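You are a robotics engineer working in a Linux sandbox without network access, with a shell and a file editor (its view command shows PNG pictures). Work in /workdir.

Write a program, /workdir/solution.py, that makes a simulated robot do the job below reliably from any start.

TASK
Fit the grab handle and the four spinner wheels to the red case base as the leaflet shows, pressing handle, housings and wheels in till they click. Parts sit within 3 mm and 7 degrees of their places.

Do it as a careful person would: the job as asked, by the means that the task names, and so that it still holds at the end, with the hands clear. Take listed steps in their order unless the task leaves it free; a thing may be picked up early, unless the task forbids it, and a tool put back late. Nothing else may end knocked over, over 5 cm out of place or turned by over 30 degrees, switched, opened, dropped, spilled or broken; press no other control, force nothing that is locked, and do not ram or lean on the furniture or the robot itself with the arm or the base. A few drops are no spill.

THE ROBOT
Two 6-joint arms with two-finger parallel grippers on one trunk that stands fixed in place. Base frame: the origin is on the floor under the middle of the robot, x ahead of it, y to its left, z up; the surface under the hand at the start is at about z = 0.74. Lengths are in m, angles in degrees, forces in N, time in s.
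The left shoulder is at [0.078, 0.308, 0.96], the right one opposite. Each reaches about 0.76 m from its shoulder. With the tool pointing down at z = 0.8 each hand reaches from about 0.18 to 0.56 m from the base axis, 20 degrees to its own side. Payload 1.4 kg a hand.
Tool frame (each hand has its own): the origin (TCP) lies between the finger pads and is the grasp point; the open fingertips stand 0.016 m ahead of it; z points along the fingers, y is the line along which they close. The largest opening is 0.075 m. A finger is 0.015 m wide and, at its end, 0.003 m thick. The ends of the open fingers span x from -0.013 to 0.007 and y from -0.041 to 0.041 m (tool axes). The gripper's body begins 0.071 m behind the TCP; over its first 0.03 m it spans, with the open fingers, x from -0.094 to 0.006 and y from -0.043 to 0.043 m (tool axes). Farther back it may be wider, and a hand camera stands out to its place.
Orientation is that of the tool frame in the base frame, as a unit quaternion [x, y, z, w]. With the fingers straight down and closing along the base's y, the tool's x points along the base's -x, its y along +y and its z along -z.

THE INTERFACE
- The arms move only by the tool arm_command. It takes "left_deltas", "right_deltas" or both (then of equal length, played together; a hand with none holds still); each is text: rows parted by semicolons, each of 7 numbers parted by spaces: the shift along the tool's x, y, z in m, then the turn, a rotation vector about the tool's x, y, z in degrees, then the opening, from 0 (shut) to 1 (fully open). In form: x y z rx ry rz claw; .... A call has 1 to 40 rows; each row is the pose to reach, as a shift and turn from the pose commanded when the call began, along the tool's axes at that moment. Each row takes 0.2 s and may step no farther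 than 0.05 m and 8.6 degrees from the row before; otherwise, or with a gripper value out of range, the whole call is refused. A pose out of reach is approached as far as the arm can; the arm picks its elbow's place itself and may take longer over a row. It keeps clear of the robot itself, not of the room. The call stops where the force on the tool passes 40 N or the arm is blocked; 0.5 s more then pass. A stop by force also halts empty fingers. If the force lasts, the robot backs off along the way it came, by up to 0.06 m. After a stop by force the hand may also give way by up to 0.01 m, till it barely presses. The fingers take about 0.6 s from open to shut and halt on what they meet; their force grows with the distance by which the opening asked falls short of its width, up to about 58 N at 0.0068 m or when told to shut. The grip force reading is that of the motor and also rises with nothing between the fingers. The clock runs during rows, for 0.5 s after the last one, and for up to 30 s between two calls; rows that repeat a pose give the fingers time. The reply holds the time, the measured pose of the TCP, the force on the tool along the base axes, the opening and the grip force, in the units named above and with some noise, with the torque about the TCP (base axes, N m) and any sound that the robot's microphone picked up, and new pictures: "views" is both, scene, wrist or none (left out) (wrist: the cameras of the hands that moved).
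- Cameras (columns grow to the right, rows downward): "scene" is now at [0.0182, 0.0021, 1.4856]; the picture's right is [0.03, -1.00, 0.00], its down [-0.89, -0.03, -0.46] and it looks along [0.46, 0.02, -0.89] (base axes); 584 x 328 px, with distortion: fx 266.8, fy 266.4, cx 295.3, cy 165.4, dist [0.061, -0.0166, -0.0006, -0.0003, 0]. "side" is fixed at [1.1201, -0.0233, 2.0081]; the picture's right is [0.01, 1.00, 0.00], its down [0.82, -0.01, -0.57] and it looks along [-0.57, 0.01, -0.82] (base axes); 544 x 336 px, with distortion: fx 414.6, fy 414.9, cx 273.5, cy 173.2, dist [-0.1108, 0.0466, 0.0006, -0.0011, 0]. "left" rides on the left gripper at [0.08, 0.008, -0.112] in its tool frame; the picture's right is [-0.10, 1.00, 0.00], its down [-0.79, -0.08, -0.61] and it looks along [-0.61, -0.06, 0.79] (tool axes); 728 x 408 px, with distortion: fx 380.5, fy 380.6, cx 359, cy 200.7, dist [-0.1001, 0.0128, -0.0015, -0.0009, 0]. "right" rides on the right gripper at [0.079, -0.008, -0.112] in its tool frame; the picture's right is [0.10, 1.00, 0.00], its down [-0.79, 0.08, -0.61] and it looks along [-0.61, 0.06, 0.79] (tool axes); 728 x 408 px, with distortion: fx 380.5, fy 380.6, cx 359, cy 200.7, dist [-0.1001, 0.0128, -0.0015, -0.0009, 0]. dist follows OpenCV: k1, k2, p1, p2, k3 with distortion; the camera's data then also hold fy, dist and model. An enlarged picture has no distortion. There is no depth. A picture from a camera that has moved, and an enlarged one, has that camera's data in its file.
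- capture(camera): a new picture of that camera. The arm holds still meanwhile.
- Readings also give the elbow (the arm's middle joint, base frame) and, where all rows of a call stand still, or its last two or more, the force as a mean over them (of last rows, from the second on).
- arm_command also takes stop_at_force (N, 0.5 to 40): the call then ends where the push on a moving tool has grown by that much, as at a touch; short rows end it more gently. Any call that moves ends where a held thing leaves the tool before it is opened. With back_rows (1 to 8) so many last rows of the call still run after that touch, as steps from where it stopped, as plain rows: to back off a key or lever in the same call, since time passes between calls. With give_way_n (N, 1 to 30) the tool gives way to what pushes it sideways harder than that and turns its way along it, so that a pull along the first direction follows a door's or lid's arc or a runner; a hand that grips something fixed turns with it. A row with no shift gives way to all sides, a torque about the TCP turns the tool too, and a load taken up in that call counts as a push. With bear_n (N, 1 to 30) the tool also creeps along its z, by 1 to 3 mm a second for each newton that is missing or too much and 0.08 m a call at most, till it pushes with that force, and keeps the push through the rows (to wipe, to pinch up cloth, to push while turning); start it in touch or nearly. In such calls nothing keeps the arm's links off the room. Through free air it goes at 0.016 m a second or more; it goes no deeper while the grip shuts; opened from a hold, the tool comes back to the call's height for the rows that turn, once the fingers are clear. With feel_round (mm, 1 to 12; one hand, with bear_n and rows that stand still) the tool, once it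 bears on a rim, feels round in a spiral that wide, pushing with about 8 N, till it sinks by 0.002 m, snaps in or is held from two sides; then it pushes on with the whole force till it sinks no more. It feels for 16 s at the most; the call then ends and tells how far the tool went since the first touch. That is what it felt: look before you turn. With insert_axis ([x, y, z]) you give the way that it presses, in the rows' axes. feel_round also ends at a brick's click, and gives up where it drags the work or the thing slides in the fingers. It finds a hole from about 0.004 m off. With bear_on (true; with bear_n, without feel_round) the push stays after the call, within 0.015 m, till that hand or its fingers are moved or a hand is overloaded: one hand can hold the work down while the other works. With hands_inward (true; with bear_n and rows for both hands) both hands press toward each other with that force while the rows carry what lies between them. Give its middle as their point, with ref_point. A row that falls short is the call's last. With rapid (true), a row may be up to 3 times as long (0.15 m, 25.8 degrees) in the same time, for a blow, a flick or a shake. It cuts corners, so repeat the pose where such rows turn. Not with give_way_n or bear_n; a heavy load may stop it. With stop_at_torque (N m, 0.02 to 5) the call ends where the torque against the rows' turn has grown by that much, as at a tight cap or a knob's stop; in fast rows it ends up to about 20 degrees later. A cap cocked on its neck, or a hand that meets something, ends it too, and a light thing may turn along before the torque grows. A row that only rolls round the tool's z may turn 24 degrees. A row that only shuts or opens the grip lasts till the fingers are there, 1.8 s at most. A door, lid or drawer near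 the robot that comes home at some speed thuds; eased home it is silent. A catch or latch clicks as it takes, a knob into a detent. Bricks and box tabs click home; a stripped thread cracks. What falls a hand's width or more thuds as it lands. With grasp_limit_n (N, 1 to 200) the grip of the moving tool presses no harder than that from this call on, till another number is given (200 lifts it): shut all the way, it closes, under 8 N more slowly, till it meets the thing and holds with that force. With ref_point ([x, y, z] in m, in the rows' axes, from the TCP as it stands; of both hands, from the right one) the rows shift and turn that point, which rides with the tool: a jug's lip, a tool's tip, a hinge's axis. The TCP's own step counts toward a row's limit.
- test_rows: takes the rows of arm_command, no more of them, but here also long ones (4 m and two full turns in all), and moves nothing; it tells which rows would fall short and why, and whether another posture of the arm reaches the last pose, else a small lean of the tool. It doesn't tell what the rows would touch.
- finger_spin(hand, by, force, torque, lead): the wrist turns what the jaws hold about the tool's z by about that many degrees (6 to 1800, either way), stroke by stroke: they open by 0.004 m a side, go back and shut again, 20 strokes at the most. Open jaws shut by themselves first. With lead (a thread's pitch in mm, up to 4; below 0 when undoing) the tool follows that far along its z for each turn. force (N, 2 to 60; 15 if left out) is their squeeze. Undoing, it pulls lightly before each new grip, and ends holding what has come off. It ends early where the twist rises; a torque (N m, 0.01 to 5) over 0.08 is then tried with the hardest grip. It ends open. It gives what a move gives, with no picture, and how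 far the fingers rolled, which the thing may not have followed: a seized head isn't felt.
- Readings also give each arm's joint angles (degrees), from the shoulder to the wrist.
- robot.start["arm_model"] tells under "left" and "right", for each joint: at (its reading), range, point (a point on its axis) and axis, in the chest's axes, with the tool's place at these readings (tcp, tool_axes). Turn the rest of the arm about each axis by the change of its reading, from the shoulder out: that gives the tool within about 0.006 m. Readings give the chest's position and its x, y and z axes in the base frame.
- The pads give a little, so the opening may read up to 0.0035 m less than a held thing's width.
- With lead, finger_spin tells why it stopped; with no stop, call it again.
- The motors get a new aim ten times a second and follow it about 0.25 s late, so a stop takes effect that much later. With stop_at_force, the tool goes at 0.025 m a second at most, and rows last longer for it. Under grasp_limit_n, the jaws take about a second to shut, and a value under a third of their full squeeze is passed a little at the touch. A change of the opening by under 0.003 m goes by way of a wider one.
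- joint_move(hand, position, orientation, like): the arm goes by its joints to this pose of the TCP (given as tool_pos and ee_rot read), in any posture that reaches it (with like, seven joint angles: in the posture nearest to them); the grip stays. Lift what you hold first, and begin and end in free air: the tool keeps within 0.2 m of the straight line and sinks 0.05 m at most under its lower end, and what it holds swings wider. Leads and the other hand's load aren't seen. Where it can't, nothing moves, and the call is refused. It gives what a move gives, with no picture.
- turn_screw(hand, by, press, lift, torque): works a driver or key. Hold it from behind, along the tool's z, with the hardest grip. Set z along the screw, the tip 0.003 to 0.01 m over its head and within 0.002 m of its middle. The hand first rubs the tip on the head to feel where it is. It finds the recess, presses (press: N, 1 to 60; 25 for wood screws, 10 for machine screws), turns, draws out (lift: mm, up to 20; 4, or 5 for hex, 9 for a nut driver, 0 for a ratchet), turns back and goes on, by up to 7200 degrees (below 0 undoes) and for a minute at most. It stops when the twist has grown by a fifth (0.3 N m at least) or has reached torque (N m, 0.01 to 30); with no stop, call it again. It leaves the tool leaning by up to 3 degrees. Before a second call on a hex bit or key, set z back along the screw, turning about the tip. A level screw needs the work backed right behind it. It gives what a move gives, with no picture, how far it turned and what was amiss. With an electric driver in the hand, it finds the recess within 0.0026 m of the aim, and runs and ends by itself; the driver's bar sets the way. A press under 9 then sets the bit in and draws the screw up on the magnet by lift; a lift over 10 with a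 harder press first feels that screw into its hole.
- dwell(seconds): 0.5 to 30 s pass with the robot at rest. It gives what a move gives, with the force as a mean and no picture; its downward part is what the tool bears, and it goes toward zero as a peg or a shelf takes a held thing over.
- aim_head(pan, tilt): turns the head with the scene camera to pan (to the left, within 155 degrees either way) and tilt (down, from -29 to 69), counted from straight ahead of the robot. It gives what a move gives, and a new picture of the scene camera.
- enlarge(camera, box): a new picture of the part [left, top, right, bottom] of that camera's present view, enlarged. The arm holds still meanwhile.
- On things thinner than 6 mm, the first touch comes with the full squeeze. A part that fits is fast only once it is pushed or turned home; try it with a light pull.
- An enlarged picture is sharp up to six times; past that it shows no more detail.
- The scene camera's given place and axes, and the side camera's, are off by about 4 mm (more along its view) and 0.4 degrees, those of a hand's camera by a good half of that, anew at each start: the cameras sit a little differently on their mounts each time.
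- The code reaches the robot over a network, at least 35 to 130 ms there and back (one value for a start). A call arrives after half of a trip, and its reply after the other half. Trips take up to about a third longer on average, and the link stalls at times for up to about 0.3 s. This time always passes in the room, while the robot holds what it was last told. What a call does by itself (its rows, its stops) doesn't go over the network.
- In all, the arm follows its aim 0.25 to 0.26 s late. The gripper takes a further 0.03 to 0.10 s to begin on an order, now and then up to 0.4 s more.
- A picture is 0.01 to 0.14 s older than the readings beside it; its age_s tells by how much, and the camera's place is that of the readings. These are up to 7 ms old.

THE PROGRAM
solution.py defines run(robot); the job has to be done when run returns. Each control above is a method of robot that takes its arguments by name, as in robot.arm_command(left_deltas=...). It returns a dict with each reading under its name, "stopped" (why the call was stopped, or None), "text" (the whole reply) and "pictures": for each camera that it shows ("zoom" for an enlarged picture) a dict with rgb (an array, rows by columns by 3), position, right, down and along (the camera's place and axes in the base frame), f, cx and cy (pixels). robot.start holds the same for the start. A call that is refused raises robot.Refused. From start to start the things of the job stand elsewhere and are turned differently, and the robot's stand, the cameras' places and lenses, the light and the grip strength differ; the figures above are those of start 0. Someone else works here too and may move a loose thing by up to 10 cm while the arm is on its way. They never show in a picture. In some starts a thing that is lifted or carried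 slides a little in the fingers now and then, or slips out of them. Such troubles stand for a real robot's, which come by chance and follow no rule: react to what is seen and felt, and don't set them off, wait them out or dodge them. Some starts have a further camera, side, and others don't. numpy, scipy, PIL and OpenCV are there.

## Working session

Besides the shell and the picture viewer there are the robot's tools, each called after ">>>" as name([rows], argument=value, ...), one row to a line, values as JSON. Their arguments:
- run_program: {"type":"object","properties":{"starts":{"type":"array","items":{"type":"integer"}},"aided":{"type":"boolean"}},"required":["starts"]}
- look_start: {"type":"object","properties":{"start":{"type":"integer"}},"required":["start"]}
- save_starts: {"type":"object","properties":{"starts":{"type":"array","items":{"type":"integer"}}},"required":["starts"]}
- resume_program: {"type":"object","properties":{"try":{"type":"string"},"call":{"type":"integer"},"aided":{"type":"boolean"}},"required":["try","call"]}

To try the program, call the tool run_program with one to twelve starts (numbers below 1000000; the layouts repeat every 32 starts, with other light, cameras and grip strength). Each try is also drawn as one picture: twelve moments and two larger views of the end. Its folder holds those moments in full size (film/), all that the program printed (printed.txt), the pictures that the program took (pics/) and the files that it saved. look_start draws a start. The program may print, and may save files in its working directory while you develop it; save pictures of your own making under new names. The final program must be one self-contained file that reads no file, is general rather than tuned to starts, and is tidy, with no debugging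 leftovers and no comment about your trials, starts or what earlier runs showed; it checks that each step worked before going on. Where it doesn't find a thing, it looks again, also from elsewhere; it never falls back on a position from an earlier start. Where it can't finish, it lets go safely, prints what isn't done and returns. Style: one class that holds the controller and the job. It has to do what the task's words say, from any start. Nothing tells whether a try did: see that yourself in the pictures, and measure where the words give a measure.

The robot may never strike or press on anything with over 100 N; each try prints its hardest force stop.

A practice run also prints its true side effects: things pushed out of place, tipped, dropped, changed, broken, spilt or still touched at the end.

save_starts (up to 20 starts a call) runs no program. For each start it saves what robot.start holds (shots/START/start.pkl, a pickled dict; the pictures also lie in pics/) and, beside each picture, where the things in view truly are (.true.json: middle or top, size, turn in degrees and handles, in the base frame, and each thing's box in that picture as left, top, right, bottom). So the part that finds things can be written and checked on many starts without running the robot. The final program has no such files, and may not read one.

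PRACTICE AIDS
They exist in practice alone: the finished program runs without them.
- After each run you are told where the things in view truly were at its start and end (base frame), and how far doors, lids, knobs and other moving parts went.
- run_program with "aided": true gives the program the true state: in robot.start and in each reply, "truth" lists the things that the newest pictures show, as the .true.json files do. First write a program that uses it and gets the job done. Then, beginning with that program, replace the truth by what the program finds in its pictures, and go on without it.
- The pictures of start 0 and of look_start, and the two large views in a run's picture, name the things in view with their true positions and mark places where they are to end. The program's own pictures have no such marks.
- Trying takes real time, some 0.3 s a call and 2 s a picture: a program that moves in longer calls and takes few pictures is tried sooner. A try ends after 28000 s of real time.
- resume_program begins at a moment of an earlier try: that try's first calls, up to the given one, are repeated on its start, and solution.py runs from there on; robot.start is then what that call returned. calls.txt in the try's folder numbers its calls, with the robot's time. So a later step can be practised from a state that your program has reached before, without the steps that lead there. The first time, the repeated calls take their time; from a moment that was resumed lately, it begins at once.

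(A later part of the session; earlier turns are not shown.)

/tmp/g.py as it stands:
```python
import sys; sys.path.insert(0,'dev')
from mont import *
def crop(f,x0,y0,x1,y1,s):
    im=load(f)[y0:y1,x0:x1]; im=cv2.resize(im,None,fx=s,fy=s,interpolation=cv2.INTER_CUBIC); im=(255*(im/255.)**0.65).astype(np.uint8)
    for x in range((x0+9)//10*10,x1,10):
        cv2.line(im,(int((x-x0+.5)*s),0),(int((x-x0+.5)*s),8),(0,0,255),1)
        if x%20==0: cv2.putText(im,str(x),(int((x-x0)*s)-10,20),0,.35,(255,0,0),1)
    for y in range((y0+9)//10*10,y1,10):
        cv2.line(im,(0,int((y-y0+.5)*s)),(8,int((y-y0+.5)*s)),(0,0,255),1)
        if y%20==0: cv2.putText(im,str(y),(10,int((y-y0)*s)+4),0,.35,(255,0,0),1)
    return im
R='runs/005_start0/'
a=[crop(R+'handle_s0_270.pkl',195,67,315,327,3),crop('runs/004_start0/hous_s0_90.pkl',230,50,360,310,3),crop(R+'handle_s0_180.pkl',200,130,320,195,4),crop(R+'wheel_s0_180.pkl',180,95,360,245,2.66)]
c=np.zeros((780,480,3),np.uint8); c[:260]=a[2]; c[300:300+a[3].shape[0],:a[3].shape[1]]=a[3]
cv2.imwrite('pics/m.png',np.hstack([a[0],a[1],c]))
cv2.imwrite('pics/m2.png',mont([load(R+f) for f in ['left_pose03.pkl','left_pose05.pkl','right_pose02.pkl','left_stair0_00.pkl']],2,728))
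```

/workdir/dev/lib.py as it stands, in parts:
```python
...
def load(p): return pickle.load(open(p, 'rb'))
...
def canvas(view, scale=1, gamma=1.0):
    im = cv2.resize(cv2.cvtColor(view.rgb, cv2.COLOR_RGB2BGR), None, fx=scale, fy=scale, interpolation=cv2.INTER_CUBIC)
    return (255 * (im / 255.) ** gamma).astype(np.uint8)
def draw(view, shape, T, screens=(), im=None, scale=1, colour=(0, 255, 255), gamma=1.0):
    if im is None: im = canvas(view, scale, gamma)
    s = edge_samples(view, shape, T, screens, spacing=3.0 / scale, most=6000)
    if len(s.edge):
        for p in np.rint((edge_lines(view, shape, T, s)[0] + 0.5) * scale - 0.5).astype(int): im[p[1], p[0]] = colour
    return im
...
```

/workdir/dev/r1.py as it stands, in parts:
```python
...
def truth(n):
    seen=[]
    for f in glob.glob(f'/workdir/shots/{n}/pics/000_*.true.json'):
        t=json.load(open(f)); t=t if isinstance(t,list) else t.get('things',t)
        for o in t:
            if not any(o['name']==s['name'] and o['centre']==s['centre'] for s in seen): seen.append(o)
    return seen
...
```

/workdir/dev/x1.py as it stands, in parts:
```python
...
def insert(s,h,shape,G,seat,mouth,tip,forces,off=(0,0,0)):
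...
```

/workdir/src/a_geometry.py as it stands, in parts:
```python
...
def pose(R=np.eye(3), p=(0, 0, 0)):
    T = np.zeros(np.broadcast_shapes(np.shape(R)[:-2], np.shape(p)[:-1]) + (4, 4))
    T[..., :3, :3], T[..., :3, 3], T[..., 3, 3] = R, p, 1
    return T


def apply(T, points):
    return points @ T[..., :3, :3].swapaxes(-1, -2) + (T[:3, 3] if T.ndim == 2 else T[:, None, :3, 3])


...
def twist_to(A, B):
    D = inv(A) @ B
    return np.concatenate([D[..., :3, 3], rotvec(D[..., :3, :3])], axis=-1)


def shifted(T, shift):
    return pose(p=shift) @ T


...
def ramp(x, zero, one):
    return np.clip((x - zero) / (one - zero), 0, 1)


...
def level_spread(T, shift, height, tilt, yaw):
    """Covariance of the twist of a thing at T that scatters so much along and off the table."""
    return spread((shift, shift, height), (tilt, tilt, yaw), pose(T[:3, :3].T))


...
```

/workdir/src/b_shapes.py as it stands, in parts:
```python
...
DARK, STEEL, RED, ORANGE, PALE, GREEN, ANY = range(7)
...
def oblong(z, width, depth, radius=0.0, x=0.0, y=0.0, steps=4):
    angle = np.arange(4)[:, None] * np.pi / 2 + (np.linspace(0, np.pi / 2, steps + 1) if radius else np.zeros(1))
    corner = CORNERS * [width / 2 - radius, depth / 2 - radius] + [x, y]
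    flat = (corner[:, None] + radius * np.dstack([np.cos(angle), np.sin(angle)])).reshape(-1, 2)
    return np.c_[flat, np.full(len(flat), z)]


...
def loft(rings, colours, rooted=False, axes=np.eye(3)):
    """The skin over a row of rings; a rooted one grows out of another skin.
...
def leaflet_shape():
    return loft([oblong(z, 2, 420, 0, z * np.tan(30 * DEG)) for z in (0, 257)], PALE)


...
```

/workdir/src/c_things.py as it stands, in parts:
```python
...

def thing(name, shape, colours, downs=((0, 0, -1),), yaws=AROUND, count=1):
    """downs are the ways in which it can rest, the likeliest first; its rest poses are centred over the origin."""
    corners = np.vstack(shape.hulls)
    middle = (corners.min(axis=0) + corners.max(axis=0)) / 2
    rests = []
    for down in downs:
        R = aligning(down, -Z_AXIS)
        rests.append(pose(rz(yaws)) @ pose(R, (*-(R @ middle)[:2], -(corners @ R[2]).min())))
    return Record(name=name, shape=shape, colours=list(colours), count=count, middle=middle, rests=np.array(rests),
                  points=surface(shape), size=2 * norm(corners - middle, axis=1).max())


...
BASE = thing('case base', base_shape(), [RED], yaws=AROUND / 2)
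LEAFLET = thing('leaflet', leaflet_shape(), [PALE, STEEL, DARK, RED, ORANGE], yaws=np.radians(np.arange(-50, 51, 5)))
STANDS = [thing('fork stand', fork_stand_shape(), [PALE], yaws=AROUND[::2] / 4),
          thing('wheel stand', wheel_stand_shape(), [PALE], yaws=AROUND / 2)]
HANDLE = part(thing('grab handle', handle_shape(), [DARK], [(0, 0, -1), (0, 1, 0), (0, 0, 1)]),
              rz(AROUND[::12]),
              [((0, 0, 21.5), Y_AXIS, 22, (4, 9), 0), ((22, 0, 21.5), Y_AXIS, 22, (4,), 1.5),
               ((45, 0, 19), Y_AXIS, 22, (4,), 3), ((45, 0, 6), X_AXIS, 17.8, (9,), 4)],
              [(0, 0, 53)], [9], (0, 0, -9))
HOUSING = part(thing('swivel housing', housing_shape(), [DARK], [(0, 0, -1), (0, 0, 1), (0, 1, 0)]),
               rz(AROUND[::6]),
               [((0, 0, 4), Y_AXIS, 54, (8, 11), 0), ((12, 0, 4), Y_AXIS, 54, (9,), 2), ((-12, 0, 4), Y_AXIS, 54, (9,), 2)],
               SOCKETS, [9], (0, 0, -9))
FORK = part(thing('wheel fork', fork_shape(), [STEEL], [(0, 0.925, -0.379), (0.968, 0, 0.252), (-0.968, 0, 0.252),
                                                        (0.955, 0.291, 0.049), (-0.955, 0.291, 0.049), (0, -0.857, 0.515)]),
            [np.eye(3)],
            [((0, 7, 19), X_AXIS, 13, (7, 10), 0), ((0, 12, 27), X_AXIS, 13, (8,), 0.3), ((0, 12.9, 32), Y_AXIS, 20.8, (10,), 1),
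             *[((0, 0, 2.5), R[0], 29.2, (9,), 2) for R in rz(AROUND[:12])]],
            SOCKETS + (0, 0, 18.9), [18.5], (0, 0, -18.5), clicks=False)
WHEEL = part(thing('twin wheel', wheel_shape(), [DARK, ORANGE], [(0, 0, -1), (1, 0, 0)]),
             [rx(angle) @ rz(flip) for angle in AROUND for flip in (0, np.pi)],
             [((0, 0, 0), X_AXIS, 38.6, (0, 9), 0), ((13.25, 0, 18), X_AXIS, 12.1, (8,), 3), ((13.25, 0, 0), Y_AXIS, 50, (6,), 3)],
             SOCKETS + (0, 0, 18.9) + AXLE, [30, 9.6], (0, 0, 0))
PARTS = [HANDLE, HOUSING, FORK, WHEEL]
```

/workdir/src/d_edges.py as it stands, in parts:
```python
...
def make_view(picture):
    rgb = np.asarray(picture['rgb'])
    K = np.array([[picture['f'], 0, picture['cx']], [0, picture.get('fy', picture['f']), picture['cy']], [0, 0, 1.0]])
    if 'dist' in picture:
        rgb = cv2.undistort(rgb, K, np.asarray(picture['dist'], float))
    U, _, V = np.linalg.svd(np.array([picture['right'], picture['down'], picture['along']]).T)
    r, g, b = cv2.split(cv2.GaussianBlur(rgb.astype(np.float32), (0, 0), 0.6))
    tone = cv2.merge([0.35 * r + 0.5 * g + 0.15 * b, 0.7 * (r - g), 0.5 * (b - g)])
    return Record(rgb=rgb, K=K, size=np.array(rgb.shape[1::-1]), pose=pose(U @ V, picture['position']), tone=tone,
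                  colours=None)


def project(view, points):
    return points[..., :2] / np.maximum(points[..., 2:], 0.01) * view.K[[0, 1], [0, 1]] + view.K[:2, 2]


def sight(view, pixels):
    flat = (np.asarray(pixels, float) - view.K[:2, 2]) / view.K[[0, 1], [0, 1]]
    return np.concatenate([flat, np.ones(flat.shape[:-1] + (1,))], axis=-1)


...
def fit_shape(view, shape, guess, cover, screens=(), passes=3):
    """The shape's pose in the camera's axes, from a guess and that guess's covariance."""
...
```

```bash
cd /workdir; cat > src/e_finding.py <<'E'
# ---------------------------------------------------------------- finding things in a picture

MOUNTING_PLATE = loft([oblong(z, 300, 850, 0, 5) for z in (820, 880)], DARK)


def joined(tiles, field, f=850.0):
    """One picture of a field of view (left, top, right, bottom, over the focal length) from pictures of its parts."""
    centre, size = -f * field[:2], np.int32(f * (field[2:] - field[:2]))
    total, weight = np.zeros((size[1], size[0], 3), np.float32), np.zeros((size[1], size[0]), np.float32)
    for tile in tiles:
        rgb, k = np.float32(tile['rgb']), f / tile['f']
        M = np.c_[k * np.eye(2), centre - k * np.array([tile['cx'], tile['cy']])]
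        fade = cv2.distanceTransform(np.pad(np.ones(np.subtract(rgb.shape[:2], 2), np.uint8), 1), cv2.DIST_L1, 3)
        rgb, fade = cv2.warpAffine(rgb, M, size), cv2.warpAffine(fade, M, size)
        both = (fade > 1) & (weight > 1)
        gain = np.median(total[both, 1] / weight[both] / (rgb[both, 1] + 1e-3)) if both.any() else 1.0
        total += gain * rgb * fade[..., None]
        weight += fade
    rgb = np.uint8(np.clip(total / np.maximum(weight, 1e-3)[..., None] + 0.5, 0, 255))
    return {**tiles[0], 'rgb': rgb, 'f': f, 'fy': f, 'cx': centre[0], 'cy': centre[1]}


def colour_shares(rgb):
    """How well each pixel matches each colour, judged against the green of the table around it."""
    r, g, b = cv2.split(np.log(cv2.GaussianBlur(rgb.astype(np.float32), (0, 0), 0.7) + 8))
    redness, blueness = r - g, b - g
    lit = g > np.percentile(g[::4, ::4], 90) - 0.6
    table = lit & (redness < np.percentile(redness[lit][::7], 8) + 0.05)
    redness -= np.median(redness[table][::7])
    blueness -= np.median(blueness[table][::7])
    usual = np.median(g[table][::7])
    near = cv2.GaussianBlur(cv2.resize(np.float32(np.dstack([table * (g - usual), table])), None, fx=0.1, fy=0.1,
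                                       interpolation=cv2.INTER_AREA), (0, 0), 4)
    light = g - usual - cv2.resize(near[..., 0] / (near[..., 1] + 0.02), g.shape[::-1])
    warm, yellow = ramp(redness, 0.35, 0.55), ramp(blueness, -0.05, -0.25)
    dark = ramp(light, -0.55, -0.8) * (1 - warm)
    grey = ramp(redness, 0.05, 0.11) * (1 - warm - dark)
    pale = grey * np.maximum(ramp(light, 0.08, 0.25), ramp(blueness, 0.03, -0.02))
    return cv2.merge([dark, grey - pale, warm * (1 - yellow), warm * yellow, pale, 1 - warm - dark - grey, np.ones_like(g)])


def opened(mask, size):
    return cv2.morphologyEx(np.uint8(mask), cv2.MORPH_OPEN, cv2.getStructuringElement(cv2.MORPH_ELLIPSE, (size, size))) > 0


def widened(mask, size):
    return cv2.dilate(np.uint8(mask), np.ones((size, size), np.uint8)) > 0


def pixels_of(view, points):
    return project(view, apply(inv(view.pose), points))


def ground(view, pixels, z):
    """Where the sight through pixels meets a level."""
    ray = sight(view, pixels) @ view.pose[:3, :3].T
    return view.pose[:3, 3] + ray * (z - view.pose[2, 3]) / np.minimum(ray[..., 2:], -0.05)


def filled(outlines, size, corner=(0, 0)):
    """A mask of the convex hulls of some sets of pixels."""
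    mask = np.zeros(size[::-1], np.uint8)
    for pixels in outlines:
        cv2.fillConvexPoly(mask, cv2.convexHull(np.int32(np.rint(np.clip(pixels - corner, -9e3, 9e3) * 16))), 1, shift=4)
    return mask > 0


def silhouette(view, shape, T=np.eye(4)):
    return filled([project(view, apply(inv(view.pose) @ T, hull)) for hull in shape.hulls], view.size)


def blobs(mask, least):
    """The pixels of each patch of at least that area, the largest first."""
    _, labels, stats, _ = cv2.connectedComponentsWithStats(np.uint8(mask))
    for k in np.argsort(-stats[1:, 4]) + 1:
        x, y, w, h, area = stats[k]
        if area >= least:
            yield np.argwhere(labels[y:y + h, x:x + w] == k)[:, ::-1] + (x, y)


def prepare_search(view, foreground):
    """Adds what a search needs to a view: its colours, the table's extent, and what hides things from it.

    In view.taken are the pixels that can't be a thing yet to be found, in view.veiled those that may hide one.
    """
    view.colours = colour_shares(view.rgb)
    view.shown = view.colours[..., GREEN] > 0.5
    patches = [p for p in blobs(opened(view.shown, 7), 3000) if abs(ground(view, p.mean(axis=0), TABLE_Z)[1]) < 0.65]
    view.table = filled([np.vstack(patches)[::3]] if patches else [], view.size)
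    view.taken = widened(foreground | silhouette(view, MOUNTING_PLATE), 9)
    view.veiled = view.taken.copy()
    view.screens = [*view.screens, apply(inv(view.pose), MOUNTING_PLATE.faces)]


def account_for(view, kind, T):
    """Marks a thing as known in a view."""
    mask = widened(silhouette(view, kind.shape, T), 5)
    if kind in STANDS:
        view.taken |= mask & (view.colours[..., PALE] > 0.5)
    else:
        view.taken |= mask & (view.colours[..., RED] > 0.5) if kind is BASE else mask
        view.veiled |= mask
    if kind is BASE or kind is LEAFLET:
        view.screens = [*view.screens, apply(inv(view.pose) @ T, kind.shape.faces)]
    view.shown |= mask


def own_colour(view, kind):
    return view.colours[..., kind.colours].sum(axis=2)


def likely_poses(view, kind, blob, level, count):
    """The rest poses on a level whose silhouettes cover a patch and its like best."""
    height = level + apply(kind.rests[0, 0], kind.middle)[2]
    spot = ground(view, blob.mean(axis=0), height)
    rests = shifted(kind.rests.reshape(-1, 4, 4), (*spot[:2], level))
    outlines = [project(view, apply(inv(view.pose) @ rests, hull)) for hull in kind.shape.hulls]
    corners = np.hstack(outlines).reshape(-1, 2)
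    low, high = np.int32(corners.min(axis=0) - 2), np.int32(corners.max(axis=0) + 3)
    play = np.int32(np.ptp(blob, axis=0) / 2 + (high - low) / 6)
    area = cv2.warpAffine(view.merit, np.c_[np.eye(2), play - low], high - low + 2 * play, flags=cv2.INTER_NEAREST)
    shrink = partial(cv2.resize, dsize=None, interpolation=cv2.INTER_AREA)
    k = 1 / np.ceil((high - low).max() / 110)
    area, found = shrink(area, fx=k, fy=k), []
    for i, T in enumerate(rests):
        stamp = shrink(np.float32(filled([outline[i] for outline in outlines], high - low, low)), fx=k, fy=k)
        _, score, _, place = cv2.minMaxLoc(cv2.matchTemplate(area, stamp, cv2.TM_CCORR))
        found.append((-score, i, ground(view, blob.mean(axis=0) + np.divide(place, k) - play, height) - spot))
    return [shifted(rests[i], shift) for _, i, shift in sorted(found)[:count]]


def examine(view, kind, T, cover, shape=None):
    """Fits a thing near a pose. Its quality, from 0 to 1, tells how well edges and colour bear it out."""
    shape = shape or kind.shape
    found = fit_shape(view, shape, inv(view.pose) @ T, cover, view.screens)
    T = view.pose @ found.pose
    inside = silhouette(view, shape, T)
    own, hiding, taken = view.colours[inside][:, kind.colours].sum(axis=1), view.veiled[inside], view.taken[inside]
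    match = np.sum(own * ~taken) / max(np.sum(np.where(hiding, own * ~taken, 1)), 0.4 * len(own), 1)
    return Record(kind=kind, pose=T, quality=found.support * ramp(match, 0.2, 0.85), support=found.support, match=match,
                  in_sight=np.mean(~hiding) if len(own) else 0.0, area=np.sum(own * ~taken))


def resting_spread(kind, T, shift=3 * MM):
    if kind in PARTS:
        return level_spread(T, shift, 3 * MM, 5 * DEG, 6 * DEG)
    return level_spread(T, 3 * shift, 2 * MM, 0.5 * DEG, 4 * DEG)


def search(view, wanted, region, level_at, least=0.28):
    """Finds things in a region of a view; wanted holds one entry for each, all of much the same colour."""
    wanted, found = list(wanted), []
    own = np.max([own_colour(view, kind) for kind in wanted], axis=0) if wanted else None
    region = region.copy()
    while wanted:
        scale = view.K[0, 0] / norm(ground(view, view.size / 2, TABLE_Z) - view.pose[:3, 3])
        smallest = min(kind.size for kind in wanted) * scale
        view.merit = np.float32(np.where(view.taken, 0, np.where(view.veiled, own, 2 * own - 1)))
        fits = []
        for blob in blobs(opened((own > 0.5) & region & ~view.taken, 5), 0.035 * smallest ** 2):
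            kinds = {kind.name: kind for kind in wanted}.values()
            guesses = [(kind, T) for kind in kinds for T in likely_poses(view, kind, blob, level_at(blob), 2 * len(kind.rests))]
            best = max((examine(view, kind, T, resting_spread(kind, T)) for kind, T in guesses), key=lambda f: f.quality)
            if best.quality > least:
                fits.append(best)
            else:
                region[blob[:, 1], blob[:, 0]] = False
        if not fits:
            break
        for fit in sorted(fits, key=lambda f: -f.quality):
            if any(kind is fit.kind for kind in wanted) and np.mean(view.taken[silhouette(view, fit.kind.shape, fit.pose)]) < 0.6:
                wanted.pop([kind.name for kind in wanted].index(fit.kind.name))
                found.append(fit)
                account_for(view, fit.kind, fit.pose)
    return found
E
python3 - <<'E'
s=open('/workdir/src/d_edges.py').read()
s=s.replace('''tone=tone,
                  colours=None)''','''tone=tone,
                  colours=None, screens=[])''')
open('/workdir/src/d_edges.py','w').write(s)
s=open('/workdir/src/c_things.py').read()
s=s.replace("return Record(name=name,","return Kind(name=name,").replace('''

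def thing(name''','''

def thing(name''')
s=s.replace("Kind(name=name,","Record(name=name,")
open('/workdir/src/c_things.py','w').write(s)
E
cat > /tmp/d1.py <<'E'
import sys; sys.path.insert(0,'/workdir/dev')
from r1 import *
FIELD=np.array([-1,-.31,.9,.45])
def sv(n): return make_view(joined([load(f'/workdir/runs/006_start{n}/tile{i}{j}.pkl') for i in range(3) for j in range(2)],FIELD))
ims=[]
for n in (1,2,5,6):
    t=time.time(); v=sv(n); t1=time.time(); prepare_search(v,np.zeros(v.size[::-1],bool)); t2=time.time()
    pal=np.array([(0,0,0),(255,120,0),(0,0,255),(0,150,255),(255,255,255),(0,160,0)],np.float32)
    cm=np.uint8(v.colours[...,:6]@pal); cm[~v.table]//=2
    F=[]; ts=[]
    for wanted in ([BASE],[LEAFLET],STANDS,[HANDLE]+[HOUSING]*4+[WHEEL]*4,[FORK]*4):
        t3=time.time(); F+=search(v,wanted,v.table,lambda b:TABLE_Z); ts.append(time.time()-t3)
    print(n,t1-t,t2-t1,np.round(ts,2))
    im=canvas(v); tr=truth(n)
    for f in F:
        draw(v,f.kind.shape,inv(v.pose)@f.pose,im=im,colour=(255,0,255))
        c=apply(f.pose,f.kind.middle); o=min(tr,key=lambda o:norm(c-o['centre']))
        print('  %-15s q %.2f s %.2f m %.2f'%(f.kind.name,f.quality,f.support,f.match),o['name'],(c-o['centre'])*1e3,'tilt %.0f/%d'%(np.arccos(f.pose[2,2])/DEG,o['tilt']),'yaw %.0f/%d'%(np.arctan2(f.pose[1,0],f.pose[0,0])/DEG,o['yaw']))
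    cv2.imwrite(f'/tmp/o{n}.png',np.vstack([im,cm]))
E
python3 /tmp/d1.py
```

```text
Traceback (most recent call last):
  File "/tmp/d1.py", line 12, in <module>
    t3=time.time(); F+=search(v,wanted,v.table,lambda b:TABLE_Z); ts.append(time.time()-t3)
                       ~~~~~~^^^^^^^^^^^^^^^^^^^^^^^^^^^^^^^^^^^
  File "/workdir/src/e_finding.py", line 153, in search
    own = np.max([own_colour(view, kind) for kind in wanted], axis=0) if wanted else None
                  ~~~~~~~~~~^^^^^^^^^^^^
  File "/workdir/src/e_finding.py", line 109, in own_colour
    return view.colours[..., kind.colours].sum(axis=2)
                             ^^^^^^^^^^^^
AttributeError: 'dict' object has no attribute 'colours'
```

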